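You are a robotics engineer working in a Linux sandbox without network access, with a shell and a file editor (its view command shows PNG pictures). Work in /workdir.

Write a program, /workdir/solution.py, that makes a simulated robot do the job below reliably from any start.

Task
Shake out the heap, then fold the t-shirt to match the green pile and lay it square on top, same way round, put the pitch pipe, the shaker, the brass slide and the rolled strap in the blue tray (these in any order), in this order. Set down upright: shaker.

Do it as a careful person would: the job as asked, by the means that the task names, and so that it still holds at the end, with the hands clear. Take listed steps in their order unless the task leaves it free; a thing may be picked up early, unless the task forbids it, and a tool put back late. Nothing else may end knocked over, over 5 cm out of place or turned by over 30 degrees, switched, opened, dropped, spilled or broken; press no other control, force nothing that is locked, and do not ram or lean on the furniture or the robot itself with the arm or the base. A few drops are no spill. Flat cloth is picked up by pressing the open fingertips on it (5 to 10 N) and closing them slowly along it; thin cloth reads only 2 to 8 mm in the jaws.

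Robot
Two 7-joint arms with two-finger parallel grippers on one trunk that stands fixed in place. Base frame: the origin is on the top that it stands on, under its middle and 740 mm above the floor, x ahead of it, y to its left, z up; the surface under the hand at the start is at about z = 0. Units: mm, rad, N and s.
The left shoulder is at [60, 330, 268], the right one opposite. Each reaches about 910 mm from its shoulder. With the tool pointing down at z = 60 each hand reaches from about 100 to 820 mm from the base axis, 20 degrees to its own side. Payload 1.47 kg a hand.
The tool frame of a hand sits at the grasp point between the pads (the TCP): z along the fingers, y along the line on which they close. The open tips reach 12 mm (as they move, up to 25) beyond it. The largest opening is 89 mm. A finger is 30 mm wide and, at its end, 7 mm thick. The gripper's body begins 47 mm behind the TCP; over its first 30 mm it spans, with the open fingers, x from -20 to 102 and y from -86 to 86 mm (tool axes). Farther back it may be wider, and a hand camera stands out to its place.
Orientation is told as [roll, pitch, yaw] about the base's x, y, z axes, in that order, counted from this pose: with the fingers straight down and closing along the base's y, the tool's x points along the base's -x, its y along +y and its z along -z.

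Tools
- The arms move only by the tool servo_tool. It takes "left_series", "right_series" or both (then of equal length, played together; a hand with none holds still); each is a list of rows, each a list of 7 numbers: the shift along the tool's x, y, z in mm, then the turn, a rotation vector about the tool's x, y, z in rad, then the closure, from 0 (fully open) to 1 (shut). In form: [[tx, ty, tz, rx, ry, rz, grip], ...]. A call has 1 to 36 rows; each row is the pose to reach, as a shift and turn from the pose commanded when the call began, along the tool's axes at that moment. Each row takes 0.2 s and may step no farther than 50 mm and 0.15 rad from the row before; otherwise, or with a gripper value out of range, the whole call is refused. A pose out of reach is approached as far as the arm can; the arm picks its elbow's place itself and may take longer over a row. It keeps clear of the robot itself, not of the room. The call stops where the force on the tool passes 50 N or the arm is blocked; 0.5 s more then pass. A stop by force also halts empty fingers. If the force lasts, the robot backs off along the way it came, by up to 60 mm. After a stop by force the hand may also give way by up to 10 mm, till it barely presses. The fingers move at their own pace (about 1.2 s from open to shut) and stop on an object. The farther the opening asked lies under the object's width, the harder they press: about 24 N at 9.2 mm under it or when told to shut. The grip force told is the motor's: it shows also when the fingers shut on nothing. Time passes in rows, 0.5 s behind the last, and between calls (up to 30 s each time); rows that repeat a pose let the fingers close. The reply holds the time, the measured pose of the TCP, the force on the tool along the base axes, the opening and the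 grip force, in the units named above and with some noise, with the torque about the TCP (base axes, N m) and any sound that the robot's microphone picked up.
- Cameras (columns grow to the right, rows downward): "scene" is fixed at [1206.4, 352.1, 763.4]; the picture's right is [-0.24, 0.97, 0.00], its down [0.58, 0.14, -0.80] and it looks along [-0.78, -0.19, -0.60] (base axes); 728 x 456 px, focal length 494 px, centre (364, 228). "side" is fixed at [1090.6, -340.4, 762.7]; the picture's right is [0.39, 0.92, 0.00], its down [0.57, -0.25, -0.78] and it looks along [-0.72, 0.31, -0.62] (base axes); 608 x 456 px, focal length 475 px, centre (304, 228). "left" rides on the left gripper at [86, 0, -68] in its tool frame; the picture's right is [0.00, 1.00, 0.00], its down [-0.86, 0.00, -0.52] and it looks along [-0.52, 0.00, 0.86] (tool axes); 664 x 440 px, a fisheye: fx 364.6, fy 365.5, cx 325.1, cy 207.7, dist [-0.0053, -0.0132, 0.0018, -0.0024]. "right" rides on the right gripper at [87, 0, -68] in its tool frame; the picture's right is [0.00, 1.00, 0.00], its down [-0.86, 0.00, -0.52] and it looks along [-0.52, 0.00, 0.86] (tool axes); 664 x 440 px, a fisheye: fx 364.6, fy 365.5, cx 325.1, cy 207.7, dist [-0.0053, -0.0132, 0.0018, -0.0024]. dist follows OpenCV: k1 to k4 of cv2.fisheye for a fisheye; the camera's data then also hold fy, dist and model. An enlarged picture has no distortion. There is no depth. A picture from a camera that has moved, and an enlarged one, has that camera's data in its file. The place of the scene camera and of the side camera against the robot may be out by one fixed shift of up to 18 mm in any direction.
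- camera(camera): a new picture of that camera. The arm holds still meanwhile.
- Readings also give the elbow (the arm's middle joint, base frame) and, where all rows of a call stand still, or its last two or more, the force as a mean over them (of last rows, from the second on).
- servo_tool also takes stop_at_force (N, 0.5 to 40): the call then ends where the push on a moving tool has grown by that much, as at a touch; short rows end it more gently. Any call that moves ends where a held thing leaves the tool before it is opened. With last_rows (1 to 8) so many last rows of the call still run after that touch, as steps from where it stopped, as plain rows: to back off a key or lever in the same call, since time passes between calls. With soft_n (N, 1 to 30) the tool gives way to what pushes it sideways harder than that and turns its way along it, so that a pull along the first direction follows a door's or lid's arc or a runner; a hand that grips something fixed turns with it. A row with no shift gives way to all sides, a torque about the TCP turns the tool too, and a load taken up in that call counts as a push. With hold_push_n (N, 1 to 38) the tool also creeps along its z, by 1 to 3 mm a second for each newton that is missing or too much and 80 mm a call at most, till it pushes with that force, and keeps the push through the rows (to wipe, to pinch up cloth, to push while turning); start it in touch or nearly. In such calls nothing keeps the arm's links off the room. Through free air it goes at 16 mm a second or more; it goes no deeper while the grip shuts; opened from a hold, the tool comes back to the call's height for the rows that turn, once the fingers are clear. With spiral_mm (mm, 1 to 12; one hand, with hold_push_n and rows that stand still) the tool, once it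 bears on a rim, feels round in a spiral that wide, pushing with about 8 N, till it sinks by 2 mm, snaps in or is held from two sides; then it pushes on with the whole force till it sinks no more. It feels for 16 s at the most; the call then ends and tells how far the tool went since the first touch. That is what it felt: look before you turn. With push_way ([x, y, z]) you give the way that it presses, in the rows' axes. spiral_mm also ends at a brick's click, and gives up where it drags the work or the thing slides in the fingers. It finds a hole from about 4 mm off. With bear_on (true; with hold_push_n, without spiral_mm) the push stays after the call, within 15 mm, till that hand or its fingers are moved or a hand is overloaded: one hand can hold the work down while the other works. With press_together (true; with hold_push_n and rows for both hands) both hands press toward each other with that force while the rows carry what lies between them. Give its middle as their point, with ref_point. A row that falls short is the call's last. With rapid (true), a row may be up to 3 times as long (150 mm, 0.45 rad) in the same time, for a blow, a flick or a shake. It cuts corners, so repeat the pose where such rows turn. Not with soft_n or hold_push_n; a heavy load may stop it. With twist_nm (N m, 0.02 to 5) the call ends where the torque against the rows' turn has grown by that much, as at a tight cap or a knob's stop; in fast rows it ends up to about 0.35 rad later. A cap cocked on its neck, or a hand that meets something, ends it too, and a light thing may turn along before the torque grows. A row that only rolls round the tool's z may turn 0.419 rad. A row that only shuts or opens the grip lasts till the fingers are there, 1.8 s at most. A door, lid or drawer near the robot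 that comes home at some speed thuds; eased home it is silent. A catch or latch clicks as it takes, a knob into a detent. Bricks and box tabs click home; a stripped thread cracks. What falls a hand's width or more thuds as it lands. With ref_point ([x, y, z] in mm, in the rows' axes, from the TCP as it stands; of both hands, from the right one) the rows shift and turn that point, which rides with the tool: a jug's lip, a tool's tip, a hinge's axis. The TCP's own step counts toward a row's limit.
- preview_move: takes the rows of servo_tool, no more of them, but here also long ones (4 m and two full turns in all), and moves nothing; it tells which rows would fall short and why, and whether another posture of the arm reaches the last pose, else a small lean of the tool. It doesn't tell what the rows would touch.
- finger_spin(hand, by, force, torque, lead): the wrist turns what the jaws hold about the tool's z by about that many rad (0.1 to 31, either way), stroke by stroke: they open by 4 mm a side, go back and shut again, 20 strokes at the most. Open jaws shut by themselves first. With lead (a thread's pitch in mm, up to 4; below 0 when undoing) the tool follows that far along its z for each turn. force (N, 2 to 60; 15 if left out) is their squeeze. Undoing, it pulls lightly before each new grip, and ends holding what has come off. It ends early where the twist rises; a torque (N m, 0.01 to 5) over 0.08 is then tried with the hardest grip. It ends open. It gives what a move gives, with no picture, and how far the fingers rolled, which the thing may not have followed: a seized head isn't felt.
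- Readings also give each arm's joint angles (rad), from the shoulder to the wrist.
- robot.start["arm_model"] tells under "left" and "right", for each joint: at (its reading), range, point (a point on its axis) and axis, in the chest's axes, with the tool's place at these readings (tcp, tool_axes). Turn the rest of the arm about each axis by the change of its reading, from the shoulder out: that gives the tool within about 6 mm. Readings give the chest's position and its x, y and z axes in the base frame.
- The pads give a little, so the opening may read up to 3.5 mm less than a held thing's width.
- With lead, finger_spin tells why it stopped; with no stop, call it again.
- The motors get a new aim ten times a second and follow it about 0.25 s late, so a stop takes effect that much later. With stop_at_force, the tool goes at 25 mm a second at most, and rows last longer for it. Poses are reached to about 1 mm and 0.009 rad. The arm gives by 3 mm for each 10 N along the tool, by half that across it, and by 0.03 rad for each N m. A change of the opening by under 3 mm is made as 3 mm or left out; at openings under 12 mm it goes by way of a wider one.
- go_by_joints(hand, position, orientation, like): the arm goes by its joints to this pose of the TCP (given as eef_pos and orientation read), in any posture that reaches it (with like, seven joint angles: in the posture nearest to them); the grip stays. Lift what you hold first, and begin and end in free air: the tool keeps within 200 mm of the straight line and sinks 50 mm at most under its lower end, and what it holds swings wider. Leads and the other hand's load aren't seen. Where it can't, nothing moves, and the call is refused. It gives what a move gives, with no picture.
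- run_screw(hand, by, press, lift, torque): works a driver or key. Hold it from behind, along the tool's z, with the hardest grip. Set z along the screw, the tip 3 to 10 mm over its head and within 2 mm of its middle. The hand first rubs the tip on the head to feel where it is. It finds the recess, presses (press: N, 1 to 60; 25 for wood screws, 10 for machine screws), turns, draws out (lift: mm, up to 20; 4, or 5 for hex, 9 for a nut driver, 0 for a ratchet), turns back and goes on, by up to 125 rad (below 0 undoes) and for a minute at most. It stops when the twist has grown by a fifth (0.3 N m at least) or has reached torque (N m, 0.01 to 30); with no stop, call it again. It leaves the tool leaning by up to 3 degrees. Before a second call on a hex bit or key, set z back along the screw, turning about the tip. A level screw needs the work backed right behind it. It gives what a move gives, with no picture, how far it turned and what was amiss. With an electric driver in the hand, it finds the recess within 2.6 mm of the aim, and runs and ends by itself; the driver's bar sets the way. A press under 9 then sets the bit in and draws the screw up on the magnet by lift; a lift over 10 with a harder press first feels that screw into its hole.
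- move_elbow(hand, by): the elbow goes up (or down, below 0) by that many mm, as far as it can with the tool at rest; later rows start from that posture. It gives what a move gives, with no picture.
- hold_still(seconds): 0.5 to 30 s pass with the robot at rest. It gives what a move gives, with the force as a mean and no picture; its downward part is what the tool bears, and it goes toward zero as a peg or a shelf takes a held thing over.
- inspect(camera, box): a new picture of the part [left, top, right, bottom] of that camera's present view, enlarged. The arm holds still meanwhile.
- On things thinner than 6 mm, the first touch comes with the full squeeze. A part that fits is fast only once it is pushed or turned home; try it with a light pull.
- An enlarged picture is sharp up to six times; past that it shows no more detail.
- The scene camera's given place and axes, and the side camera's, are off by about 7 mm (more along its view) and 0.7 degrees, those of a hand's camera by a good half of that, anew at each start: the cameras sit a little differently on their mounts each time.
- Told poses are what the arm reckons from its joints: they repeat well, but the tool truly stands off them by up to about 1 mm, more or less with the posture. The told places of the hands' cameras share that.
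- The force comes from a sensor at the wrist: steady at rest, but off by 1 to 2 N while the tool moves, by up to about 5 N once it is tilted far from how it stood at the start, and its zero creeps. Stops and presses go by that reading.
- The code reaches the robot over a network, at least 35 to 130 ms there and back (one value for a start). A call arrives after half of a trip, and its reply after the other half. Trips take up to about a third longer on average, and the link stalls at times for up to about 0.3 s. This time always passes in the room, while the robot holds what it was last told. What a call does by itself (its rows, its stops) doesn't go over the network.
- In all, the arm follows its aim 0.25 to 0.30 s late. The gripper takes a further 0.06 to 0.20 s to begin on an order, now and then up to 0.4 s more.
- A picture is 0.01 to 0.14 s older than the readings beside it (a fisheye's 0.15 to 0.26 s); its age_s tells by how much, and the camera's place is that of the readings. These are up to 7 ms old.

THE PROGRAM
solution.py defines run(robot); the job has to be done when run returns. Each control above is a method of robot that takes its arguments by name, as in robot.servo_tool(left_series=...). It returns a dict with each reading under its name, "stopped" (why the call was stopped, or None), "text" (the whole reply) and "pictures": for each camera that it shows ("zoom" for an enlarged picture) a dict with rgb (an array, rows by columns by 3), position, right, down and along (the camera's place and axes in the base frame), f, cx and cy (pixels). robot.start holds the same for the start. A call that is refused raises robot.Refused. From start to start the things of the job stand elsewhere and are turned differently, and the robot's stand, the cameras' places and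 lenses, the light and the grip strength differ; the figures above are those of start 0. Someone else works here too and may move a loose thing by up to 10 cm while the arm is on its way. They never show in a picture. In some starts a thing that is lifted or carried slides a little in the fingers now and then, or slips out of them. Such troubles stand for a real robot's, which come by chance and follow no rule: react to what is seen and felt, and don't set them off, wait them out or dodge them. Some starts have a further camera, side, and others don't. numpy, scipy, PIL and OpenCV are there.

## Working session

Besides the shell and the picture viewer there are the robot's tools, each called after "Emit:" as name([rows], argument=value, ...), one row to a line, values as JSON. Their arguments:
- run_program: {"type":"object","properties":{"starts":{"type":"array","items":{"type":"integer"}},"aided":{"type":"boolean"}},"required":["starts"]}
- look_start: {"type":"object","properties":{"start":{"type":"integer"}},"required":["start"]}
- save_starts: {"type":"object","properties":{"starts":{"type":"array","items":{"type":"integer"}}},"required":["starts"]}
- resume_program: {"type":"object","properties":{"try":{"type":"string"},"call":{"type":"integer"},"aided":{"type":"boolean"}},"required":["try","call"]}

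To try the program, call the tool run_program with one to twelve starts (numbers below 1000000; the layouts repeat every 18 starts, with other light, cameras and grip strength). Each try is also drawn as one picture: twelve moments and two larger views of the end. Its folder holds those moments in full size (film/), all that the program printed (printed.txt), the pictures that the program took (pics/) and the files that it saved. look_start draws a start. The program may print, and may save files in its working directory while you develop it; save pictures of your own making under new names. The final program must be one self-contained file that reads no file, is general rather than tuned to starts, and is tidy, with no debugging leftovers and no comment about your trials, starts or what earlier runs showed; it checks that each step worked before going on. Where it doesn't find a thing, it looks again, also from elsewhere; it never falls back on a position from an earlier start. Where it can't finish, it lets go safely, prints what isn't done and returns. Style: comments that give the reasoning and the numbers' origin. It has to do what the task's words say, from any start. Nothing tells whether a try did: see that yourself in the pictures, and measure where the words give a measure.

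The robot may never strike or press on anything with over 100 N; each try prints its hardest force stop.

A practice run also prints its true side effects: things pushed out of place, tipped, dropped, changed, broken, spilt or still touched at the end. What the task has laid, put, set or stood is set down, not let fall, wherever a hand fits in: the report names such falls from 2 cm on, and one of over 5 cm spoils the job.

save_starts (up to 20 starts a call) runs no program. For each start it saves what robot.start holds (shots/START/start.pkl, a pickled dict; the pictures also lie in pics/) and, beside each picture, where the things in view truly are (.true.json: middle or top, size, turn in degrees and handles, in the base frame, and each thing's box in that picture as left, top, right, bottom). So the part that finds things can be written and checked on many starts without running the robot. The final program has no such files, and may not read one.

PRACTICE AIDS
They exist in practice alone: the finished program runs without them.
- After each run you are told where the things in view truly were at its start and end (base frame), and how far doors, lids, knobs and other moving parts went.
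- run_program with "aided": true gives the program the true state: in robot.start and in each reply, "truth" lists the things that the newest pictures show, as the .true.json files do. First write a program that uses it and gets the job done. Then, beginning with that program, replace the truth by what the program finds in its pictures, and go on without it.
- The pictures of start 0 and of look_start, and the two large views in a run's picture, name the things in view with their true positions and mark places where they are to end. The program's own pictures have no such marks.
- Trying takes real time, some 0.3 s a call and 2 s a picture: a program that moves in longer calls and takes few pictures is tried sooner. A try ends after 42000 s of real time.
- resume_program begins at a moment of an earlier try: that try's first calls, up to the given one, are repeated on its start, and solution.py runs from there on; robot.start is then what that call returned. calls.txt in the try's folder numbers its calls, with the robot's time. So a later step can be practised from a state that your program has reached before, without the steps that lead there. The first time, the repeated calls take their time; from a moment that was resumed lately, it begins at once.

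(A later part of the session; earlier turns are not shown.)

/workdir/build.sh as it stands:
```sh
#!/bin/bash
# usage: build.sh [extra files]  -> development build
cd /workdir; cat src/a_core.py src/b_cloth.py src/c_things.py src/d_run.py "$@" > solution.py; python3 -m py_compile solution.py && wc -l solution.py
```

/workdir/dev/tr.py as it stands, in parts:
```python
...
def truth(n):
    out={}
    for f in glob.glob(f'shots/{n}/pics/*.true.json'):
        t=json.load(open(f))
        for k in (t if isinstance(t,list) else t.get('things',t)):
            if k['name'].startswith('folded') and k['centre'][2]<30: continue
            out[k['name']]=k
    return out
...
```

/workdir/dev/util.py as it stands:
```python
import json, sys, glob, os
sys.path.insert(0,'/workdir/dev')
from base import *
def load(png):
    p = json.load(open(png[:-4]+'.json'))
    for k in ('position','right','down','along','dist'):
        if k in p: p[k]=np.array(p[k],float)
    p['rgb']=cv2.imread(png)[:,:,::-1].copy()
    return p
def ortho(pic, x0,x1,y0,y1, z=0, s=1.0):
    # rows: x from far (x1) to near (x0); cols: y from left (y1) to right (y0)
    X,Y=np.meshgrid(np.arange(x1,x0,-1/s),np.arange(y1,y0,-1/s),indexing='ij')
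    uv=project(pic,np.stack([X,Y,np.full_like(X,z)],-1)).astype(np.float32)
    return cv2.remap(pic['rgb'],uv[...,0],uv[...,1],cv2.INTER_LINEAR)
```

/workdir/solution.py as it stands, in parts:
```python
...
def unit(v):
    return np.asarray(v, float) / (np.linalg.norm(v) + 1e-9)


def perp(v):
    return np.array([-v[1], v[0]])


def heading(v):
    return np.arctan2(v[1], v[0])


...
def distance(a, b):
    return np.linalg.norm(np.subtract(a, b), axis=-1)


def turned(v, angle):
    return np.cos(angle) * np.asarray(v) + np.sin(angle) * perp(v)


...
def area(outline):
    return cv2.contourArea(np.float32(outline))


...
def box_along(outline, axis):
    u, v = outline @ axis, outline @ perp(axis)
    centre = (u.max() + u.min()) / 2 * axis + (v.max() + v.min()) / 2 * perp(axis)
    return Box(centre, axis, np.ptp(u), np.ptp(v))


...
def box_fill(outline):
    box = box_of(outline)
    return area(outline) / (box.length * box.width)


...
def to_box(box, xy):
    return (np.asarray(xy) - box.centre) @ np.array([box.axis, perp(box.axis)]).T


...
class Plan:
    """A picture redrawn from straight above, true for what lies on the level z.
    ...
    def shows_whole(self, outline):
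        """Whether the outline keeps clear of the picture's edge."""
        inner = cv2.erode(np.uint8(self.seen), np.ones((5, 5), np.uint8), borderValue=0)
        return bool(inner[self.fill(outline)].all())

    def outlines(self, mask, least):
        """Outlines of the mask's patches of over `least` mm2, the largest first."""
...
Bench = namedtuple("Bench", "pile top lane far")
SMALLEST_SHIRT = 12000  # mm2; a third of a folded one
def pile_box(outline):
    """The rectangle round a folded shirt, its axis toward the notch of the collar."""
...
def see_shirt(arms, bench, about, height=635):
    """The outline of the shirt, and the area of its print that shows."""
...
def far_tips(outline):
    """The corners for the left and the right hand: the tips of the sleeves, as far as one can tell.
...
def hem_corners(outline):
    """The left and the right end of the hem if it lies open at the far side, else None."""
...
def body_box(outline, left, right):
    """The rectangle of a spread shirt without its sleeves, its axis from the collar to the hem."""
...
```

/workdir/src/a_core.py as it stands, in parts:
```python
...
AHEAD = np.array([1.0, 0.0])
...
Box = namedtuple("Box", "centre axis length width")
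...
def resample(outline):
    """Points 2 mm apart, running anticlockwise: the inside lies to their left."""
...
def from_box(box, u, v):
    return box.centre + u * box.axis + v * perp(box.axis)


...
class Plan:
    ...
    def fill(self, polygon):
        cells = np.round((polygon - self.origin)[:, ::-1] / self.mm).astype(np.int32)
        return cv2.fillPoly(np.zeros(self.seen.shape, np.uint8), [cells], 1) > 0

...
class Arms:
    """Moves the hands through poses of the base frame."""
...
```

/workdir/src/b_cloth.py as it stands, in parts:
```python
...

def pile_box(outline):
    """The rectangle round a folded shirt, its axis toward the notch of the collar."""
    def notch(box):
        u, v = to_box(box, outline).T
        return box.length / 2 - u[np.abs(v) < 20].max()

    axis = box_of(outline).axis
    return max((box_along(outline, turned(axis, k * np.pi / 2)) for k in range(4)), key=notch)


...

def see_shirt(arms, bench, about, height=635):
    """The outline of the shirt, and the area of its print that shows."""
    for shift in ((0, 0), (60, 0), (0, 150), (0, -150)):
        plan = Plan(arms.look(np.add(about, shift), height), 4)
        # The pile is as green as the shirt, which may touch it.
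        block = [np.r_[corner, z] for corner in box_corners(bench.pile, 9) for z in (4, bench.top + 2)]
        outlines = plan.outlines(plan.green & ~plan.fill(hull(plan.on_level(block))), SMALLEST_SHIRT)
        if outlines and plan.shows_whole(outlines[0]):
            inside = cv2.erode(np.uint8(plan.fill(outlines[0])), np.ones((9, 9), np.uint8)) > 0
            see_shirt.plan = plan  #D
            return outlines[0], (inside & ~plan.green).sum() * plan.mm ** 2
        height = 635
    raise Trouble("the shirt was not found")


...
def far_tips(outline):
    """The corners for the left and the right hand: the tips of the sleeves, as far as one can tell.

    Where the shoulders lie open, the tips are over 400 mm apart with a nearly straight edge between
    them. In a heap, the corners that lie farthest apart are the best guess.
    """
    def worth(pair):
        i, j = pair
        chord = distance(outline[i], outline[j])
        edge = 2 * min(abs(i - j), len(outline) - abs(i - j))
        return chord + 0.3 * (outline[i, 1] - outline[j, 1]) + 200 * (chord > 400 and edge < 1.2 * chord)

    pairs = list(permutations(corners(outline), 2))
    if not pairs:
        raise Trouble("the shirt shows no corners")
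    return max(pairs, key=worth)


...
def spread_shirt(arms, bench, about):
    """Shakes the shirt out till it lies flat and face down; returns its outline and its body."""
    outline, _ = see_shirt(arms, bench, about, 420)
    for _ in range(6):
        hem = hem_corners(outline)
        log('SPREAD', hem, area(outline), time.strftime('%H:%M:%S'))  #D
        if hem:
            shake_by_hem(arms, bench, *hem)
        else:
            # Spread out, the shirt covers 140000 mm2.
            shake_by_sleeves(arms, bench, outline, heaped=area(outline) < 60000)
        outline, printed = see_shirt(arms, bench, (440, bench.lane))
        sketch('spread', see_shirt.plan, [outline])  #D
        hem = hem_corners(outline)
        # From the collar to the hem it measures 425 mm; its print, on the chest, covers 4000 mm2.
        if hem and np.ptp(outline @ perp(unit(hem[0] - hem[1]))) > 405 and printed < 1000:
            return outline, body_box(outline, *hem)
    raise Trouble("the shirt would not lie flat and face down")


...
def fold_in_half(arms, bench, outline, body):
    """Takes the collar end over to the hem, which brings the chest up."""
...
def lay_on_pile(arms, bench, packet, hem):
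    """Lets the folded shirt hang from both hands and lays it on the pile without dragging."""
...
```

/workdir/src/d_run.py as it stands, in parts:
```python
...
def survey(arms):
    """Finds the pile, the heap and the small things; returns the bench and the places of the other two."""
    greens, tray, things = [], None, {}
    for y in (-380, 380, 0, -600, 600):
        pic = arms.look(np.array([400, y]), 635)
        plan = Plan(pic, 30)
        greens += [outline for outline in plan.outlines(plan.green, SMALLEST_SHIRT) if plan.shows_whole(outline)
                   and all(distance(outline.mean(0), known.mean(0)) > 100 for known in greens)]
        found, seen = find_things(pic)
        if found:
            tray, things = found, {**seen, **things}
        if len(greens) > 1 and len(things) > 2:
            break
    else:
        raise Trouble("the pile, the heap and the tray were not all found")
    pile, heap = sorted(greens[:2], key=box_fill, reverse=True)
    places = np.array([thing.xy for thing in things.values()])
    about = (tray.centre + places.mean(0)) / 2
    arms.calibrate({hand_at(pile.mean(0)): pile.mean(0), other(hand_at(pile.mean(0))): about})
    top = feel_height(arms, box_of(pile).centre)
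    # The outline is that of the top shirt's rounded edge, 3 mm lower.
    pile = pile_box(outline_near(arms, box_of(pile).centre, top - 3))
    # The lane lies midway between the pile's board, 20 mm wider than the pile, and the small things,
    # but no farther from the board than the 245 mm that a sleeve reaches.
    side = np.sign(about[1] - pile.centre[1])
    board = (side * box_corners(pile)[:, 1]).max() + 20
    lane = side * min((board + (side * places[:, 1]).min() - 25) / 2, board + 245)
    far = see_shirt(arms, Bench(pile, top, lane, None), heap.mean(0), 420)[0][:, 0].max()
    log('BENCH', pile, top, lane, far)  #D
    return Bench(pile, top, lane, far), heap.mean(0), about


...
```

```bash
cd /workdir; cat > /tmp/v.py <<'E'
import sys; sys.path.insert(0,'/workdir/dev')
from util import load, glob
exec(open('/workdir/solution.py').read())
def log(*a): pass
for n in (0,1,2,3,4,5,7,9,10,11,12,16):
    fs=[f for f in sorted(glob.glob(f'/workdir/runs/010_start{n}/pics/*.png')) if ('left' in f or 'right' in f) and '000_' not in f]
    pics=[load(f) for f in fs]
    plan=Plan(pics[1],30); gs=[o for o in plan.outlines(plan.green,SMALLEST_SHIRT) if plan.shows_whole(o)]
    pile,heap=sorted(gs[:2],key=box_fill,reverse=True)
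    plan=Plan(pics[2],47,mm=1.0); o=[o for o in plan.outlines(plan.green,SMALLEST_SHIRT) if distance(o.mean(0),pile.mean(0))<100][0]
    pb=pile_box(o)
    def notch(box):
        u, v = to_box(box, o).T
        return round(box.length / 2 - u[np.abs(v) < 20].max())
    print(n,len(gs),'pile',round(np.degrees(heading(pb.axis))),plan.shows_whole(o),[notch(box_along(o,turned(pb.axis,k*np.pi/2))) for k in range(4)])
    class A:
        def look(s,*a): return s.p
    a=A(); b=Bench(pb,50,0,0)
    for p in pics[3:7]:
        a.p=p
        try: o,pr=see_shirt(a,b,(0,0))
        except Trouble as e: print('   ',e); continue
        i,j=far_tips(o); hem=hem_corners(o)
        print('   area',round(area(o)),'print',pr,'tips',o[i].round(),o[j].round(),'hem',hem and round(distance(*hem)), hem and round(np.ptp(o@perp(unit(hem[0]-hem[1])))), hem and np.ptp(o[:,0])>400 and np.round(body_box(o,*hem)[2:]))
E
cd /tmp/w; python3 /tmp/v.py
```

```text
Traceback (most recent call last):
  File "/tmp/v.py", line 9, in <module>
    pile,heap=sorted(gs[:2],key=box_fill,reverse=True)
    ^^^^^^^^^
ValueError: not enough values to unpack (expected 2, got 1)
```

```bash
cd /workdir; cat > /tmp/v2.py <<'E'
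import sys; sys.path.insert(0,'/workdir/dev')
from util import load, glob
exec(open('/workdir/solution.py').read())
for n in (0,1,2,3,4,5,7,9,10,11,12,16):
    fs=[f for f in sorted(glob.glob(f'/workdir/runs/010_start{n}/pics/*.png')) if ('left' in f or 'right' in f) and '000_' not in f]
    p=load(fs[1]); plan=Plan(p,30)
    print(n,p['position'].round(),[(o.min(0).round().tolist(),o.max(0).round().tolist(),plan.shows_whole(o)) for o in plan.outlines(plan.green,SMALLEST_SHIRT)], plan.origin[0]+2*np.nonzero(plan.seen[:,int((850-380)/2)])[0].max())
E
cd /tmp/w; python3 /tmp/v2.py
```

```text
0 [ 400. -380.  636.] [([186.0, -352.0], [432.0, -124.0], True), ([510.0, -462.0], [654.0, -264.0], False)] 652.0
1 [ 400. -381.  638.] [([174.0, -420.0], [400.0, -224.0], True), ([472.0, -468.0], [654.0, -266.0], False)] 652.0
2 [ 400. -380.  636.] [([186.0, -566.0], [404.0, -380.0], True), ([460.0, -530.0], [652.0, -334.0], False)] 652.0
3 [ 401. -380.  636.] [([252.0, -332.0], [476.0, -140.0], True), ([532.0, -356.0], [664.0, -156.0], False)] 652.0
4 [ 401. -380.  636.] [([206.0, -308.0], [446.0, -86.0], True), ([520.0, -394.0], [658.0, -194.0], False)] 652.0
5 [ 400. -381.  637.] [([226.0, -474.0], [466.0, -256.0], True), ([524.0, -484.0], [658.0, -288.0], False)] 656.0
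7 [ 401. -380.  636.] [([170.0, -184.0], [392.0, 10.0], True), ([472.0, -176.0], [666.0, 28.0], True)] 652.0
9 [ 401. -380.  637.] [([184.0, -558.0], [430.0, -328.0], True), ([528.0, -482.0], [656.0, -286.0], False)] 654.0
10 [ 400. -381.  637.] [([212.0, -488.0], [438.0, -294.0], True), ([506.0, -572.0], [660.0, -378.0], False)] 650.0
11 [ 401. -380.  636.] [([232.0, -566.0], [458.0, -370.0], True), ([526.0, -584.0], [660.0, -380.0], False)] 648.0
12 [ 400. -380.  636.] [([210.0, -504.0], [454.0, -272.0], True), ([530.0, -540.0], [658.0, -340.0], False)] 650.0
16 [ 400. -380.  637.] [([118.0, -686.0], [360.0, -452.0], True), ([420.0, -592.0], [612.0, -392.0], True)] 652.0
```

```bash
cd /workdir; python3 - <<'E'
s=open('src/d_run.py').read()
s=s.replace('''        greens += [outline for outline in plan.outlines(plan.green, SMALLEST_SHIRT) if plan.shows_whole(outline)
                   and all(distance(outline.mean(0), known.mean(0)) > 100 for known in greens)]
''','''        if len(greens) < 2:
            greens = plan.outlines(plan.green, SMALLEST_SHIRT)[:2]
''')
s=s.replace("sorted(greens[:2], key=box_fill, reverse=True)","sorted(greens, key=box_fill, reverse=True)")
s=s.replace("far = see_shirt(arms, Bench(pile, top, lane, None), heap.mean(0), 420)[0][:, 0].max()","far = see_shirt(arms, Bench(pile, top, lane, None), heap.mean(0) + [25, 0], 420)[0][:, 0].max()")
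s=s.replace("return Bench(pile, top, lane, far), heap.mean(0), about","return Bench(pile, top, lane, far), heap.mean(0) + [25, 0], about")
open('src/d_run.py','w').write(s)
s=open('src/b_cloth.py').read()
s=s.replace('''def see_shirt(arms, bench, about, height=635):
    """The outline of the shirt, and the area of its print that shows."""
''','''def see_shirt(arms, bench, about=None, height=635):
    """The outline of the shirt, in the lane unless told otherwise, and the area of its print that shows."""
    # From 635 mm up, the camera sees 265 mm ahead.
    about = (bench.far - 255, bench.lane) if about is None else about
''')
s=s.replace("see_shirt(arms, bench, (440, bench.lane))","see_shirt(arms, bench)")
open('src/b_cloth.py','w').write(s)
E
./build.sh; sed -i 's/ if plan.shows_whole(o)\]$/]/' /tmp/v.py; sed -i 's/^def log(\*a): pass/def log(*a): pass\nPlan.shows_whole=lambda s,o:True/' /tmp/v.py; cd /tmp/w; python3 /tmp/v.py; python3 - <<'E'
import sys; sys.path.insert(0,'/workdir/dev')
from util import load, glob
exec(open('/workdir/solution.py').read())
for n in (0,1,2,3,4,5,7,9,10,11,12,16):
    fs=[f for f in sorted(glob.glob(f'/workdir/runs/010_start{n}/pics/*.png')) if ('left' in f or 'right' in f) and '000_' not in f]
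    plan=Plan(load(fs[1]),30); print([round(box_fill(o),2) for o in plan.outlines(plan.green,SMALLEST_SHIRT)],end=' ')
E
```

```text
1175 solution.py
0 2 pile 20 True [9, 1, 0, 0]
   area 29750 print 136.0 tips [ 536. -262.] [ 647. -468.] hem None None None
   area 92616 print 0.0 tips [344. 342.] [627. -47.] hem 303 308 False
   area 133280 print 0.0 tips [402. 320.] [686. -30.] hem 306 422 [418. 316.]
   area 83186 print 0.0 tips [661. 274.] [264. 171.] hem None None None
1 2 pile -7 True [9, 1, 0, 1]
   area 28399 print 52.0 tips [ 509. -265.] [ 596. -476.] hem None None None
   area 91506 print 0.0 tips [320. 258.] [ 618. -128.] hem 318 330 False
   area 132129 print 0.0 tips [295. 223.] [ 648. -112.] hem 300 423 [421. 313.]
   area 82925 print 0.0 tips [636. 188.] [230.  94.] hem 298 416 [418. 311.]
2 2 pile 3 True [8, 1, 0, 1]
   area 27882 print 96.0 tips [ 495. -330.] [ 593. -536.] hem None None None
   area 91746 print 0.0 tips [585.  72.] [ 328. -340.] hem 305 308 False
   area 136782 print 0.0 tips [282.  74.] [ 647. -273.] hem 307 432 [424. 314.]
   area 108760 print 0.0 tips [311.  76.] [ 652. -216.] hem None None None
3 2 pile 6 True [9, 0, 0, 1]
   area 28557 print 80.0 tips [ 573. -144.] [ 660. -358.] hem None None None
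   area 94593 print 0.0 tips [346. 330.] [640. -52.] hem 305 324 False
   area 136948 print 0.0 tips [682. 280.] [384. -94.] hem 313 434 [432. 316.]
   area 80174 print 0.0 tips [690. 218.] [260. 170.] hem None None None
4 2 pile -19 True [9, 0, 0, 0]
   area 27776 print 64.0 tips [ 563. -182.] [ 643. -394.] hem None None None
   area 90219 print 0.0 tips [342. 364.] [644.  -4.] hem 319 337 False
   area 139878 print 0.0 tips [331. 365.] [348. -52.] hem 317 434 [432. 317.]
   area 82039 print 0.0 tips [664. 318.] [262. 214.] hem None None None
5 2 pile -14 True [9, 1, 0, 0]
   area 29609 print 72.0 tips [ 554. -284.] [ 667. -488.] hem None None None
   area 96512 print 0.0 tips [345. 233.] [ 643. -146.] hem 306 317 False
   area 139612 print 0.0 tips [354. 228.] [ 680. -144.] hem 312 435 [435. 319.]
   area 110671 print 0.0 tips [362. 242.] [ 395. -205.] hem 311 340 False
7 2 pile -3 True [9, 1, 0, 0]
   area 29340 print 76.0 tips [504.  38.] [ 599. -174.] hem None None None
   area 95378 print 0.0 tips [329. 494.] [620. 103.] hem 302 311 False
   area 128986 print 0.0 tips [641. 427.] [302.  86.] hem 302 414 [413. 311.]
   area 102117 print 0.0 tips [666. 355.] [326.  92.] hem None None None
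9 2 pile -21 True [9, 1, 0, 0]
   area 28917 print 64.0 tips [ 559. -281.] [ 668. -486.] hem None None None
   area 93883 print 0.0 tips [381. 168.] [ 354. -284.] hem 304 313 False
   area 132317 print 0.0 tips [350. 138.] [ 680. -208.] hem 306 429 [426. 310.]
   area 86466 print 0.0 tips [ 256. -112.] [ 675. -183.] hem None None None
10 2 pile 6 True [9, 1, 0, 1]
   area 29608 print 156.0 tips [ 533. -380.] [ 651. -582.] hem None None None
   area 35675 print 84.0 tips [ 524. -306.] [ 669. -558.] hem None None None
   area 100115 print 5224.0 tips [334. 174.] [ 298. -245.] hem None None None
11 2 pile -5 True [8, 0, 0, 1]
   area 29045 print 20.0 tips [ 563. -380.] [ 652. -594.] hem None None None
   area 36712 print 80.0 tips [ 550. -284.] [ 639. -568.] hem None None None
   area 119765 print 4088.0 tips [330.  98.] [ 324. -304.] hem None None None
12 2 pile 24 True [9, 2, 0, 0]
   area 28822 print 96.0 tips [ 563. -339.] [ 659. -550.] hem None None None
   area 34551 print 112.0 tips [ 555. -284.] [ 674. -536.] hem None None None
   area 118784 print 4944.0 tips [335. 208.] [ 334. -192.] hem None None None
16 2 pile -19 True [9, 0, 0, 0]
   area 28571 print 140.0 tips [ 451. -395.] [ 547. -604.] hem None None None
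   area 98009 print 0.0 tips [284.  32.] [ 585. -350.] hem 304 315 False
   area 139232 print 0.0 tips [597. -30.] [ 239. -377.] hem 315 430 [428. 317.]
   area 84371 print 0.0 tips [576. -48.] [ 174. -141.] hem None None None
[np.float64(0.9), np.float64(0.73)] [np.float64(0.92), np.float64(0.73)] [np.float64(0.92), np.float64(0.76)] [np.float64(0.9), np.float64(0.7)] [np.float64(0.91), np.float64(0.72)] [np.float64(0.92), np.float64(0.71)] [np.float64(0.83), np.float64(0.73)] [np.float64(0.92), np.float64(0.71)] [np.float64(0.92), np.float64(0.73)] [np.float64(0.92), np.float64(0.69)] [np.float64(0.92), np.float64(0.69)] [np.float64(0.92), np.float64(0.74)] 
```

```bash
cd /workdir; python3 - <<'E'
s=open('src/b_cloth.py').read()
s=s.replace("200 * (chord > 400 and edge < 1.2 * chord)","300 * (chord > 440 and edge < 1.2 * chord)")
s=s.replace("the tips are over 400 mm apart with","the tips are 490 mm apart with")
s=s.replace('''            inside = cv2.erode(np.uint8(plan.fill(outlines[0])), np.ones((9, 9), np.uint8)) > 0
''','')
s=s.replace("return outlines[0], (inside & ~plan.green).sum() * plan.mm ** 2","return outlines[0], print_area(plan, outlines[0])")
s=s.replace('''def pile_box(outline):''','''def print_area(plan, outline):
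    inside = cv2.erode(np.uint8(plan.fill(outline)), np.ones((9, 9), np.uint8)) > 0
    return (inside & ~plan.green).sum() * plan.mm ** 2


def pile_box(outline):''')
open('src/b_cloth.py','w').write(s)
s=open('src/d_run.py').read()
s=s.replace('''            greens = plan.outlines(plan.green, SMALLEST_SHIRT)[:2]
''','''            # The pile is the squarer one, and shows its print.
            greens = sorted(plan.outlines(plan.green, SMALLEST_SHIRT)[:2], key=lambda o: -box_fill(o) - print_area(plan, o) / area(o))
''')
s=s.replace("    pile, heap = sorted(greens, key=box_fill, reverse=True)\n","    pile, heap = greens\n")
open('src/d_run.py','w').write(s)
E
cat > src/t_dry.py <<'E'


VAR = {'dry': 1, 'end': 'collar'}
def run(robot):
    arms = Arms(robot)
    bench, heap, about = survey(arms)
    log(arms.truth.get('folded green t-shirt'))
    hem = min(bench.far - 35, 670) + 16
    body = Box(np.array([hem - 214, bench.lane]), AHEAD, 428, 312)
    outline = resample(body.centre + np.array([(214, 90), (-194, 90), (-214, 50), (-204, 0), (-214, -50), (-194, -90), (214, -90)]))
    for step in ('half', 'collar', 'fold'):
        t = time.time()
        try:
            if step == 'half':
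                fold_in_half(arms, bench, outline, body)
            else:
                VAR['end'] = step
                lay_on_pile(arms, bench, Box(np.array([hem + 14 - 108, bench.lane]), AHEAD, 217, 185), from_box(body, 214, 0))
        except Trouble as e:
            log('TROUBLE', step, e)
        log('took', step, round(time.time() - t))
E
./build.sh src/t_dry.py; cd /tmp/w; python3 /tmp/v.py | grep -E "print [0-9]{4}"
```

```text
1201 solution.py
   area 100115 print 5224.0 tips [334. 174.] [ 647. -213.] hem None None None
   area 119765 print 4088.0 tips [330.  98.] [ 704. -216.] hem None None None
   area 118784 print 4944.0 tips [335. 208.] [ 705. -113.] hem None None None
```

Emit:
run_program(starts=[108,109,110,111,112,114,115,117,118,119,120,124], aided=true)

```text
start 108: the program ran to its end; ended at 39 s after 72 calls; force stops 0; side effects: none; picture: runs/013_start108/film.png
truly, at the start (base frame, mm): green t-shirt middle [620.0, -365.0, 34.0], its own corners (two of the hem, then the upper outer ends) [[551.0, -367.0, 2.0], [607.0, -366.0, 1.0], [652.0, -457.0, 1.0], [558.0, -285.0, 5.0]], the middle of its top edge [712.0, -367.0, 2.0], 21% lying open; pitch pipe middle [236.0, 471.0, 9.0], turned -90.0 degrees; lesson box top [454.0, 429.0, 4.0], turned -92.0 degrees; shaker middle [219.0, 401.0, 26.0], turned -100.0 degrees; brass slide middle [298.0, 468.0, 25.0], turned -85.0 degrees; rolled strap middle [320.0, 366.0, 20.0], turned -90.0 degrees; folded green t-shirt middle [318.0, -247.0, 39.0], turned -71.0 degrees; folded green t-shirt middle [316.0, -242.0, 18.0], turned -74.0 degrees; shirt board middle [314.0, -245.0, 4.0], turned -73.0 degrees
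truly, at the end (base frame, mm): green t-shirt middle [620.0, -365.0, 34.0], its own corners (two of the hem, then the upper outer ends) [[551.0, -367.0, 2.0], [607.0, -366.0, 1.0], [652.0, -457.0, 1.0], [558.0, -285.0, 5.0]], the middle of its top edge [712.0, -367.0, 2.0], 21% lying open; pitch pipe middle [236.0, 471.0, 9.0], turned -90.0 degrees; lesson box top [454.0, 429.0, 4.0], turned -92.0 degrees; shaker middle [219.0, 401.0, 26.0], turned -100.0 degrees; brass slide middle [298.0, 468.0, 25.0], turned -85.0 degrees; rolled strap middle [320.0, 366.0, 20.0], turned -90.0 degrees; blue tray middle [454.0, 429.0, 18.0], turned -92.0 degrees

start 109: the simulator could not run this start; take another

start 110: the program ran to its end; ended at 30 s after 86 calls; force stops 0; side effects: none; picture: runs/013_start110/film.png
truly, at the start (base frame, mm): green t-shirt middle [562.0, -426.0, 34.0], its own corners (two of the hem, then the upper outer ends) [[493.0, -426.0, 2.0], [549.0, -427.0, 1.0], [590.0, -520.0, 1.0], [504.0, -344.0, 5.0]], the middle of its top edge [654.0, -432.0, 2.0], 21% lying open; pitch pipe middle [190.0, 268.0, 9.0], turned -87.0 degrees; lesson box top [400.0, 269.0, 4.0], turned -88.0 degrees; shaker middle [174.0, 188.0, 26.0], turned -91.0 degrees; brass slide middle [271.0, 268.0, 25.0], turned -67.0 degrees; rolled strap middle [254.0, 175.0, 20.0], turned -98.0 degrees; blue tray middle [400.0, 269.0, 18.0], turned -88.0 degrees; napkin middle [582.0, 262.0, 18.0], its own corners [[606.0, 371.0, 1.0], [562.0, 289.0, 2.0], [546.0, 130.0, 1.0], [634.0, 239.0, 1.0]], 26% lying open
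truly, at the end (base frame, mm): green t-shirt middle [562.0, -426.0, 34.0], its own corners (two of the hem, then the upper outer ends) [[493.0, -426.0, 2.0], [549.0, -427.0, 1.0], [590.0, -520.0, 1.0], [504.0, -344.0, 5.0]], the middle of its top edge [654.0, -432.0, 2.0], 21% lying open; pitch pipe middle [190.0, 268.0, 9.0], turned -87.0 degrees; lesson box top [400.0, 269.0, 4.0], turned -88.0 degrees; shaker middle [174.0, 188.0, 26.0], turned -91.0 degrees; brass slide middle [271.0, 268.0, 25.0], turned -67.0 degrees; rolled strap middle [254.0, 175.0, 20.0], turned -98.0 degrees; folded green t-shirt middle [292.0, -470.0, 39.0], turned -87.0 degrees; folded green t-shirt middle [291.0, -466.0, 18.0], turned -90.0 degrees; shirt board middle [289.0, -468.0, 4.0], turned -88.0 degrees

start 111: the program ran to its end; ended at 30 s after 64 calls; force stops 0; side effects: none; picture: runs/013_start111/film.png
truly, at the start (base frame, mm): green t-shirt middle [639.0, -255.0, 34.0], its own corners (two of the hem, then the upper outer ends) [[570.0, -252.0, 2.0], [625.0, -255.0, 1.0], [662.0, -351.0, 1.0], [584.0, -170.0, 5.0]], the middle of its top edge [730.0, -266.0, 2.0], 21% lying open; pitch pipe middle [240.0, 508.0, 9.0], turned -89.0 degrees; lesson box top [446.0, 490.0, 4.0], turned -94.0 degrees; shaker middle [228.0, 420.0, 26.0], turned -106.0 degrees; brass slide middle [314.0, 516.0, 25.0], turned -103.0 degrees; rolled strap middle [313.0, 421.0, 20.0], turned -98.0 degrees; folded green t-shirt middle [362.0, -249.0, 39.0], turned -85.0 degrees; folded green t-shirt middle [363.0, -243.0, 18.0], turned -87.0 degrees; shirt board middle [359.0, -246.0, 4.0], turned -86.0 degrees
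truly, at the end (base frame, mm): green t-shirt middle [639.0, -255.0, 34.0], its own corners (two of the hem, then the upper outer ends) [[570.0, -252.0, 2.0], [625.0, -255.0, 1.0], [662.0, -351.0, 1.0], [584.0, -170.0, 5.0]], the middle of its top edge [730.0, -266.0, 2.0], 21% lying open; pitch pipe middle [240.0, 508.0, 9.0], turned -89.0 degrees; lesson box top [446.0, 490.0, 4.0], turned -94.0 degrees; shaker middle [228.0, 420.0, 26.0], turned -106.0 degrees; brass slide middle [314.0, 516.0, 25.0], turned -103.0 degrees; rolled strap middle [313.0, 421.0, 20.0], turned -98.0 degrees; blue tray middle [446.0, 490.0, 18.0], turned -94.0 degrees

start 112: the program ran to its end; ended at 35 s after 64 calls; force stops 0; side effects: none; picture: runs/013_start112/film.png
truly, at the start (base frame, mm): green t-shirt middle [633.0, -292.0, 34.0], its own corners (two of the hem, then the upper outer ends) [[564.0, -286.0, 2.0], [620.0, -292.0, 1.0], [652.0, -388.0, 1.0], [581.0, -206.0, 5.0]], the middle of its top edge [723.0, -306.0, 2.0], 21% lying open; pitch pipe middle [228.0, 506.0, 9.0], turned -77.0 degrees; lesson box top [439.0, 500.0, 4.0], turned -90.0 degrees; shaker middle [239.0, 416.0, 26.0], turned -61.0 degrees; brass slide middle [305.0, 525.0, 25.0], turned -86.0 degrees; rolled strap middle [309.0, 445.0, 20.0], turned -87.0 degrees; folded green t-shirt middle [335.0, -202.0, 39.0], turned -110.0 degrees; folded green t-shirt middle [333.0, -195.0, 18.0], turned -112.0 degrees; shirt board middle [333.0, -198.0, 4.0], turned -111.0 degrees
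truly, at the end (base frame, mm): green t-shirt middle [633.0, -292.0, 34.0], its own corners (two of the hem, then the upper outer ends) [[564.0, -286.0, 2.0], [620.0, -292.0, 1.0], [652.0, -388.0, 1.0], [581.0, -206.0, 5.0]], the middle of its top edge [723.0, -306.0, 2.0], 21% lying open; pitch pipe middle [228.0, 506.0, 9.0], turned -77.0 degrees; lesson box top [439.0, 500.0, 4.0], turned -90.0 degrees; shaker middle [239.0, 416.0, 26.0], turned -61.0 degrees; brass slide middle [305.0, 525.0, 25.0], turned -86.0 degrees; rolled strap middle [309.0, 445.0, 20.0], turned -87.0 degrees; blue tray middle [439.0, 500.0, 18.0], turned -90.0 degrees

start 114: the simulator could not run this start; take another

start 115: the program ran to its end; ended at 31 s after 64 calls; force stops 0; side effects: none; picture: runs/013_start115/film.png
truly, at the start (base frame, mm): green t-shirt middle [568.0, -67.0, 34.0], its own corners (two of the hem, then the upper outer ends) [[499.0, -64.0, 2.0], [554.0, -67.0, 1.0], [592.0, -162.0, 1.0], [512.0, 17.0, 5.0]], the middle of its top edge [659.0, -77.0, 2.0], 21% lying open; pitch pipe middle [198.0, 662.0, 9.0], turned -78.0 degrees; lesson box top [395.0, 679.0, 4.0], turned -90.0 degrees; shaker middle [172.0, 573.0, 26.0], turned -104.0 degrees; brass slide middle [264.0, 651.0, 25.0], turned -73.0 degrees; rolled strap middle [256.0, 580.0, 20.0], turned -93.0 degrees; folded green t-shirt middle [275.0, -93.0, 39.0], turned -94.0 degrees; folded green t-shirt middle [273.0, -93.0, 18.0], turned -96.0 degrees; shirt board middle [272.0, -89.0, 4.0], turned -95.0 degrees; blue tray middle [395.0, 679.0, 18.0], turned -90.0 degrees
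truly, at the end (base frame, mm): green t-shirt middle [568.0, -67.0, 34.0], its own corners (two of the hem, then the upper outer ends) [[499.0, -64.0, 2.0], [554.0, -67.0, 1.0], [592.0, -162.0, 1.0], [512.0, 17.0, 5.0]], the middle of its top edge [659.0, -77.0, 2.0], 21% lying open; pitch pipe middle [198.0, 662.0, 9.0], turned -78.0 degrees; lesson box top [395.0, 679.0, 4.0], turned -90.0 degrees; shaker middle [172.0, 573.0, 26.0], turned -104.0 degrees; brass slide middle [264.0, 651.0, 25.0], turned -73.0 degrees; rolled strap middle [256.0, 580.0, 20.0], turned -93.0 degrees; blue tray middle [395.0, 679.0, 18.0], turned -90.0 degrees; napkin middle [582.0, 662.0, 18.0], its own corners [[606.0, 771.0, 1.0], [562.0, 689.0, 2.0], [546.0, 530.0, 1.0], [634.0, 639.0, 1.0]], 26% lying open

start 117: the program ran to its end; ended at 30 s after 64 calls; force stops 0; side effects: none; picture: runs/013_start117/film.png
truly, at the start (base frame, mm): green t-shirt middle [640.0, -381.0, 34.0], its own corners (two of the hem, then the upper outer ends) [[571.0, -383.0, 2.0], [627.0, -382.0, 1.0], [671.0, -474.0, 1.0], [579.0, -301.0, 5.0]], the middle of its top edge [732.0, -384.0, 2.0], 21% lying open; pitch pipe middle [218.0, 320.0, 9.0], turned -78.0 degrees; lesson box top [455.0, 287.0, 4.0], turned -90.0 degrees; shaker middle [229.0, 234.0, 26.0], turned -67.0 degrees; brass slide middle [337.0, 302.0, 25.0], turned -101.0 degrees; rolled strap middle [330.0, 239.0, 20.0], turned -92.0 degrees; blue tray middle [455.0, 287.0, 18.0], turned -90.0 degrees; napkin middle [632.0, 312.0, 18.0], its own corners [[656.0, 421.0, 1.0], [612.0, 339.0, 2.0], [596.0, 180.0, 1.0], [684.0, 289.0, 1.0]], 26% lying open
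truly, at the end (base frame, mm): green t-shirt middle [640.0, -381.0, 34.0], its own corners (two of the hem, then the upper outer ends) [[571.0, -383.0, 2.0], [627.0, -382.0, 1.0], [671.0, -474.0, 1.0], [579.0, -301.0, 5.0]], the middle of its top edge [732.0, -384.0, 2.0], 21% lying open; pitch pipe middle [218.0, 320.0, 9.0], turned -78.0 degrees; lesson box top [455.0, 287.0, 4.0], turned -90.0 degrees; shaker middle [229.0, 234.0, 26.0], turned -67.0 degrees; brass slide middle [337.0, 302.0, 25.0], turned -101.0 degrees; rolled strap middle [330.0, 239.0, 20.0], turned -92.0 degrees; folded green t-shirt middle [315.0, -446.0, 39.0], turned -110.0 degrees; folded green t-shirt middle [314.0, -439.0, 18.0], turned -113.0 degrees; shirt board middle [314.0, -442.0, 4.0], turned -112.0 degrees

start 118: the program ran to its end; ended at 38 s after 67 calls; force stops 0; side effects: none; picture: runs/013_start118/film.png
truly, at the start (base frame, mm): green t-shirt middle [617.0, -477.0, 34.0], its own corners (two of the hem, then the upper outer ends) [[548.0, -483.0, 2.0], [604.0, -479.0, 1.0], [653.0, -569.0, 1.0], [551.0, -401.0, 5.0]], the middle of its top edge [708.0, -475.0, 2.0], 21% lying open; pitch pipe middle [241.0, 303.0, 9.0], turned -80.0 degrees; lesson box top [445.0, 314.0, 4.0], turned -88.0 degrees; shaker middle [244.0, 231.0, 26.0], turned -81.0 degrees; brass slide middle [309.0, 314.0, 25.0], turned -85.0 degrees; rolled strap middle [319.0, 214.0, 20.0], turned -84.0 degrees; blue tray middle [445.0, 314.0, 18.0], turned -88.0 degrees; folded green t-shirt middle [330.0, -397.0, 39.0], turned -84.0 degrees; folded green t-shirt middle [330.0, -390.0, 18.0], turned -87.0 degrees; napkin middle [632.0, 312.0, 18.0], its own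 corners [[656.0, 421.0, 1.0], [612.0, 339.0, 2.0], [596.0, 180.0, 1.0], [684.0, 289.0, 1.0]], 26% lying open; shirt board middle [327.0, -394.0, 4.0], turned -85.0 degrees
truly, at the end (base frame, mm): green t-shirt middle [617.0, -477.0, 34.0], its own corners (two of the hem, then the upper outer ends) [[548.0, -483.0, 2.0], [604.0, -479.0, 1.0], [653.0, -569.0, 1.0], [551.0, -401.0, 5.0]], the middle of its top edge [708.0, -475.0, 2.0], 21% lying open; pitch pipe middle [241.0, 303.0, 9.0], turned -80.0 degrees; lesson box top [445.0, 314.0, 4.0], turned -88.0 degrees; shaker middle [244.0, 231.0, 26.0], turned -81.0 degrees; brass slide middle [309.0, 314.0, 25.0], turned -85.0 degrees; rolled strap middle [319.0, 214.0, 20.0], turned -84.0 degrees; folded green t-shirt middle [330.0, -397.0, 39.0], turned -84.0 degrees; folded green t-shirt middle [330.0, -390.0, 18.0], turned -87.0 degrees; shirt board middle [327.0, -394.0, 4.0], turned -85.0 degrees

start 119: the program ran to its end; ended at 36 s after 64 calls; force stops 0; side effects: none; picture: runs/013_start119/film.png
truly, at the start (base frame, mm): green t-shirt middle [634.0, -483.0, 34.0], its own corners (two of the hem, then the upper outer ends) [[565.0, -480.0, 2.0], [620.0, -483.0, 1.0], [656.0, -579.0, 1.0], [579.0, -398.0, 5.0]], the middle of its top edge [725.0, -494.0, 2.0], 21% lying open; pitch pipe middle [235.0, 297.0, 9.0], turned -84.0 degrees; lesson box top [450.0, 324.0, 4.0], turned -94.0 degrees; shaker middle [236.0, 231.0, 26.0], turned -95.0 degrees; brass slide middle [330.0, 327.0, 25.0], turned -102.0 degrees; rolled strap middle [302.0, 221.0, 20.0], turned -75.0 degrees; blue tray middle [450.0, 324.0, 18.0], turned -94.0 degrees; napkin middle [632.0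, 312.0, 18.0], its own corners [[656.0, 421.0, 1.0], [612.0, 339.0, 2.0], [596.0, 180.0, 1.0], [684.0, 289.0, 1.0]], 26% lying open
truly, at the end (base frame, mm): green t-shirt middle [634.0, -483.0, 34.0], its own corners (two of the hem, then the upper outer ends) [[565.0, -480.0, 2.0], [620.0, -483.0, 1.0], [656.0, -579.0, 1.0], [579.0, -398.0, 5.0]], the middle of its top edge [725.0, -494.0, 2.0], 21% lying open; pitch pipe middle [235.0, 297.0, 9.0], turned -84.0 degrees; lesson box top [450.0, 324.0, 4.0], turned -94.0 degrees; shaker middle [236.0, 231.0, 26.0], turned -95.0 degrees; brass slide middle [330.0, 327.0, 25.0], turned -102.0 degrees; rolled strap middle [302.0, 221.0, 20.0], turned -75.0 degrees; folded green t-shirt middle [347.0, -467.0, 39.0], turned -96.0 degrees; folded green t-shirt middle [345.0, -469.0, 18.0], turned -98.0 degrees; shirt board middle [344.0, -464.0, 4.0], turned -97.0 degrees

start 120: the program ran to its end; ended at 39 s after 78 calls; force stops 0; side effects: none; picture: runs/013_start120/film.png
truly, at the start (base frame, mm): green t-shirt middle [631.0, -441.0, 34.0], its own corners (two of the hem, then the upper outer ends) [[562.0, -439.0, 2.0], [618.0, -441.0, 1.0], [655.0, -536.0, 1.0], [574.0, -357.0, 5.0]], the middle of its top edge [722.0, -450.0, 2.0], 21% lying open; pitch pipe middle [237.0, 367.0, 9.0], turned -86.0 degrees; lesson box top [448.0, 352.0, 4.0], turned -89.0 degrees; shaker middle [231.0, 290.0, 26.0], turned -111.0 degrees; brass slide middle [298.0, 380.0, 25.0], turned -57.0 degrees; rolled strap middle [305.0, 287.0, 20.0], turned -67.0 degrees; blue tray middle [448.0, 352.0, 18.0], turned -89.0 degrees; napkin middle [632.0, 362.0, 18.0], its own corners [[656.0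, 471.0, 1.0], [612.0, 389.0, 2.0], [596.0, 230.0, 1.0], [684.0, 339.0, 1.0]], 26% lying open
truly, at the end (base frame, mm): green t-shirt middle [631.0, -441.0, 34.0], its own corners (two of the hem, then the upper outer ends) [[562.0, -439.0, 2.0], [618.0, -441.0, 1.0], [655.0, -536.0, 1.0], [574.0, -357.0, 5.0]], the middle of its top edge [722.0, -450.0, 2.0], 21% lying open; pitch pipe middle [237.0, 367.0, 9.0], turned -86.0 degrees; lesson box top [448.0, 352.0, 4.0], turned -89.0 degrees; shaker middle [231.0, 290.0, 26.0], turned -111.0 degrees; brass slide middle [298.0, 380.0, 25.0], turned -57.0 degrees; rolled strap middle [305.0, 287.0, 20.0], turned -67.0 degrees; folded green t-shirt middle [331.0, -386.0, 39.0], turned -67.0 degrees; folded green t-shirt middle [328.0, -384.0, 18.0], turned -69.0 degrees; shirt board middle [327.0, -384.0, 4.0], turned -68.0 degrees

start 124: the program ran to its end; ended at 32 s after 79 calls; force stops 0; side effects: none; picture: runs/013_start124/film.png
truly, at the start (base frame, mm): green t-shirt middle [524.0, -496.0, 34.0], its own corners (two of the hem, then the upper outer ends) [[455.0, -494.0, 2.0], [511.0, -496.0, 1.0], [550.0, -591.0, 1.0], [467.0, -413.0, 5.0]], the middle of its top edge [616.0, -504.0, 2.0], 21% lying open; pitch pipe middle [135.0, 216.0, 9.0], turned -98.0 degrees; lesson box top [347.0, 190.0, 4.0], turned -94.0 degrees; shaker middle [149.0, 149.0, 26.0], turned -82.0 degrees; brass slide middle [220.0, 204.0, 25.0], turned -91.0 degrees; rolled strap middle [218.0, 113.0, 20.0], turned -82.0 degrees; blue tray middle [347.0, 190.0, 18.0], turned -94.0 degrees; napkin middle [532.0, 212.0, 18.0], its own corners [[556.0, 321.0, 1.0], [512.0, 239.0, 2.0], [496.0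, 80.0, 1.0], [584.0, 189.0, 1.0]], 26% lying open; folded green t-shirt middle [243.0, -573.0, 39.0], turned -110.0 degrees; folded green t-shirt middle [241.0, -566.0, 18.0], turned -113.0 degrees; shirt board middle [241.0, -569.0, 4.0], turned -111.0 degrees
truly, at the end (base frame, mm): green t-shirt middle [524.0, -496.0, 34.0], its own corners (two of the hem, then the upper outer ends) [[455.0, -494.0, 2.0], [511.0, -496.0, 1.0], [550.0, -591.0, 1.0], [467.0, -413.0, 5.0]], the middle of its top edge [616.0, -504.0, 2.0], 21% lying open; pitch pipe middle [135.0, 216.0, 9.0], turned -98.0 degrees; lesson box top [347.0, 190.0, 4.0], turned -94.0 degrees; shaker middle [149.0, 149.0, 26.0], turned -82.0 degrees; brass slide middle [220.0, 204.0, 25.0], turned -91.0 degrees; rolled strap middle [218.0, 113.0, 20.0], turned -82.0 degrees; folded green t-shirt middle [243.0, -573.0, 39.0], turned -110.0 degrees; folded green t-shirt middle [241.0, -566.0, 18.0], turned -113.0 degrees; shirt board middle [241.0, -569.0, 4.0], turned -111.0 degrees
```

```bash
cd /workdir; for d in runs/013*; do echo "== $d"; grep -E "^(mount|BENCH|HOLD|NO HOLD|TROUBLE|took)|out of reach" $d/log.txt | sed -E 's/np.float64//g; s/array//g; s/([0-9]\.[0-9]{2})[0-9]+/\1/g' | cut -c1-230 | tr '\n' '|' | cut -c1-900; echo; done
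```

```text
== runs/013_start108
mount [ 0.04 -0.05 -0.47 -0.58] [47, 17] 1.64 0.25|mount [-0.21  0.26 -3.62  3.03] [31, 8] 2.23 0.31|BENCH Box(centre=([ 315.48, -247.26]), axis=([0.95, 0.33]), length=(217.69), width=(179.51)) 49.0 116.34 722.0|HOLD 0.04 (-1, 0.15, 0) 0.04 (-1, 0.15, 0)|took half 12|HOLD 0.44 (-1, 0.15, -0.4) 0.04 (-1, 0.15, 0)|took collar 22|HOLD 0.14 (1, 0.45, 0) 0.04 (-1, 0.15, 0)|took fold 11|

== runs/013_start109
mount [-0.11  0.27  2.82  0.35] [51, 20] 3.05 0.23|mount [ 0.29  0.13 -4.49 -2.02] [42, 8] 8.28 0.35|

== runs/013_start110
mount [-0.15  0.03 -1.94  1.93] [41, 25] 4.45 0.15|mount [-0.37  0.46  4.11 -3.34] [19, 15] 6.26 0.45|BENCH Box(centre=([ 287.6 , -468.38]), axis=([1.  , 0.06]), length=(213.00), width=(176.41)) 48.09 -108.91 658.0|HOLD 0.04 (-1, 0.15, 0) 0.04 (-1, 0.15, 0)|took half 10|HOLD 1.35 (1, 0.45, -0.8) 0.04 (-1, 0.15, 0)|took collar 38|HOLD 0.14 (1, 0.45, 0) 0.04 (-1, 0.15, 0)|took fold 22|

== runs/013_start111
mount [-0.08  0.19 -0.52 -2.13] [47, 8] 2.61 0.28|mount [-0.65 -0.35  1.35 -1.7 ] [33, 5] 2.03 0.36|BENCH Box(centre=([ 364.56, -246.94]), axis=([0.99, 0.11]), length=(218.84), width=(180.32)) 48.3 119.77 740.0|HOLD 0.04 (-1, 0.15, 0) 0.06 (-1, 0.15, 0)|took half 11|HOLD 0.04 (-1, 0.15, 0) 0.04 (-1, 0.15, 0)|took collar 8|HOLD 0.04 (-1, 0.15, 0) 0.04 (-1, 0.15, 0)|took fold 8|

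== runs/013_start112
mount [-0.07 -0.02 -4.33 -3.69] [45, 10] 3.36 0.27|mount [-0.66  0.08  0.46 -0.77] [19, 4] 8.14 0.18|BENCH Box(centre=([ 333.81, -203.28]), axis=([ 0.95, -0.32]), length=(214.22), width=(176.83)) 48.40 163.54 730.0|HOLD 0.04 (-1, 0.15, 0) 0.09 (-1, 0.3, 0)|took half 11|HOLD 0.04 (-1, 0.15, 0) 0.09 (-1, 0.3, 0)|took collar 10|HOLD 0.04 (-1, 0.15, 0) 0.14 (-1, 0.15, 0)|took fold 9|

== runs/013_start114
mount [-0.44  0.39 -2.79 -0.04] [55, 22] 4.18 0.24|mount [-0.5   0.27 -2.03  0.85] [20, 12] 5.56 0.47|

== runs/013_start115
mount [-0.43  0.19  4.58  0.13] [44, 5] 5.68 0.31|mount [-0.3   0.17  1.71 -1.1 ] [33, 3] 4.19 0.38|BENCH Box(centre=([273.46, -91.09]), axis=([ 1.  , -0.05]), length=(214.54), width=(177.60)) 47.0 267.93 666.0|HOLD 0.13 (-1, 0.42, 0) 0.15 (1, 0.45, 0)|took half 11|HOLD 0.04 (-1, 0.15, 0) 0.18 (1, 0.6, 0)|took collar 8|HOLD 0.04 (-1, 0.15, 0) 0.08 (-1, 0.15, 0)|took fold 15|

== runs/013_start117
mount [-0.31  0.37 -1.62  0.74] [55, 10] 1.79 0.18|mount [ 0.12 -0.02  1.12  3.11] [19, 19] 2.44 0.38|BENCH Box(centre=([ 312.85, -443.34]), axis=([ 0.94, -0.35]), length=(216.79), width=(179.71)) 48.7 -56.46 740.0|HOLD 0.04 (-1, 0.15, 0) 0.04 (-1, 0.15, 0)|took half 10|HOLD 0.22 (1, 0.6, 0) 0.04 (-1, 0.15, 0)|took collar 8|HOLD 0.04 (-1, 0.15, 0) 0.04 (-1, 0.15, 0)|took fold 8|

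== runs/013_start118
mount [-0.11  0.56 -3.96  0.77] [50, 25] 2.52 0.23|mount [-0.24  0.13  6.39  1.36] [24, 13] 10.41 0.53|BENCH Box(centre=([ 327.15, -396.25]), axis=([0.99, 0.11]), length=(216.47), width=(178.91)) 48.59 -38.74 720.0|HOLD 0.04 (-1, 0.15, 0) 0.04 (-1, 0.15, 0)|took half 10|HOLD 0.04 (-1, 0.15, 0) 0.04 (-1, 0.15, 0)|took collar 13|HOLD 0.04 (-1, 0.15, 0) 0.04 (-1, 0.15, 0)|took fold 10|

== runs/013_start119
mount [-0.15 -0.1  -0.9  -1.38] [55, 15] 2.13 0.16|mount [ 0.1  -0.12  0.17  0.96] [25, 13] 1.08 0.35|BENCH Box(centre=([ 346.02, -465.25]), axis=([ 1.  , -0.09]), length=(217.97), width=(180.56)) 48.40 -100.23 734.0|HOLD 0.04 (-1, 0.15, 0) 0.04 (-1, 0.15, 0)|took half 10|HOLD 0.18 (1, 0.6, 0) 0.04 (-1, 0.15, 0)|took collar 11|HOLD 0.09 (-1, 0.3, 0) 0.04 (-1, 0.15, 0)|took fold 10|

== runs/013_start120
mount [-0.11  0.12  0.18 -0.79] [51, 25] 1.52 0.18|mount [-0.17  0.46 -2.23  0.29] [17, 11] 3.61 0.43|BENCH Box(centre=([ 327.25, -386.62]), axis=([0.92, 0.39]), length=(216.75), width=(179.00)) 48.40 3.33 728.0|HOLD 0.04 (-1, 0.15, 0) 0.04 (-1, 0.15, 0)|took half 10|HOLD 0.44 (-1, 0.15, -0.4) 0.04 (-1, 0.15, 0)|took collar 22|HOLD 0.14 (1, 0.45, 0) 0.14 (1, 0.45, 0)|took fold 18|

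== runs/013_start124
mount [-0.19  0.1  -2.62  2.34] [49, 24] 3.12 0.12|mount [0.01 0.12 0.32 1.96] [18, 25] 1.57 0.43|BENCH Box(centre=([ 240.95, -570.36]), axis=([ 0.94, -0.34]), length=(216.54), width=(179.75)) 48.7 -183.74 622.0|HOLD 0.04 (-1, 0.15, 0) 0.93 (-1, 0.42, 0.8)|took half 12|HOLD 0.97 (1, 0.78, 0.4) 0.04 (-1, 0.15, 0)|took collar 24|HOLD 0.26 (1, 0.6, 0) 0.09 (-1, 0.3, 0)|took fold 23|
```

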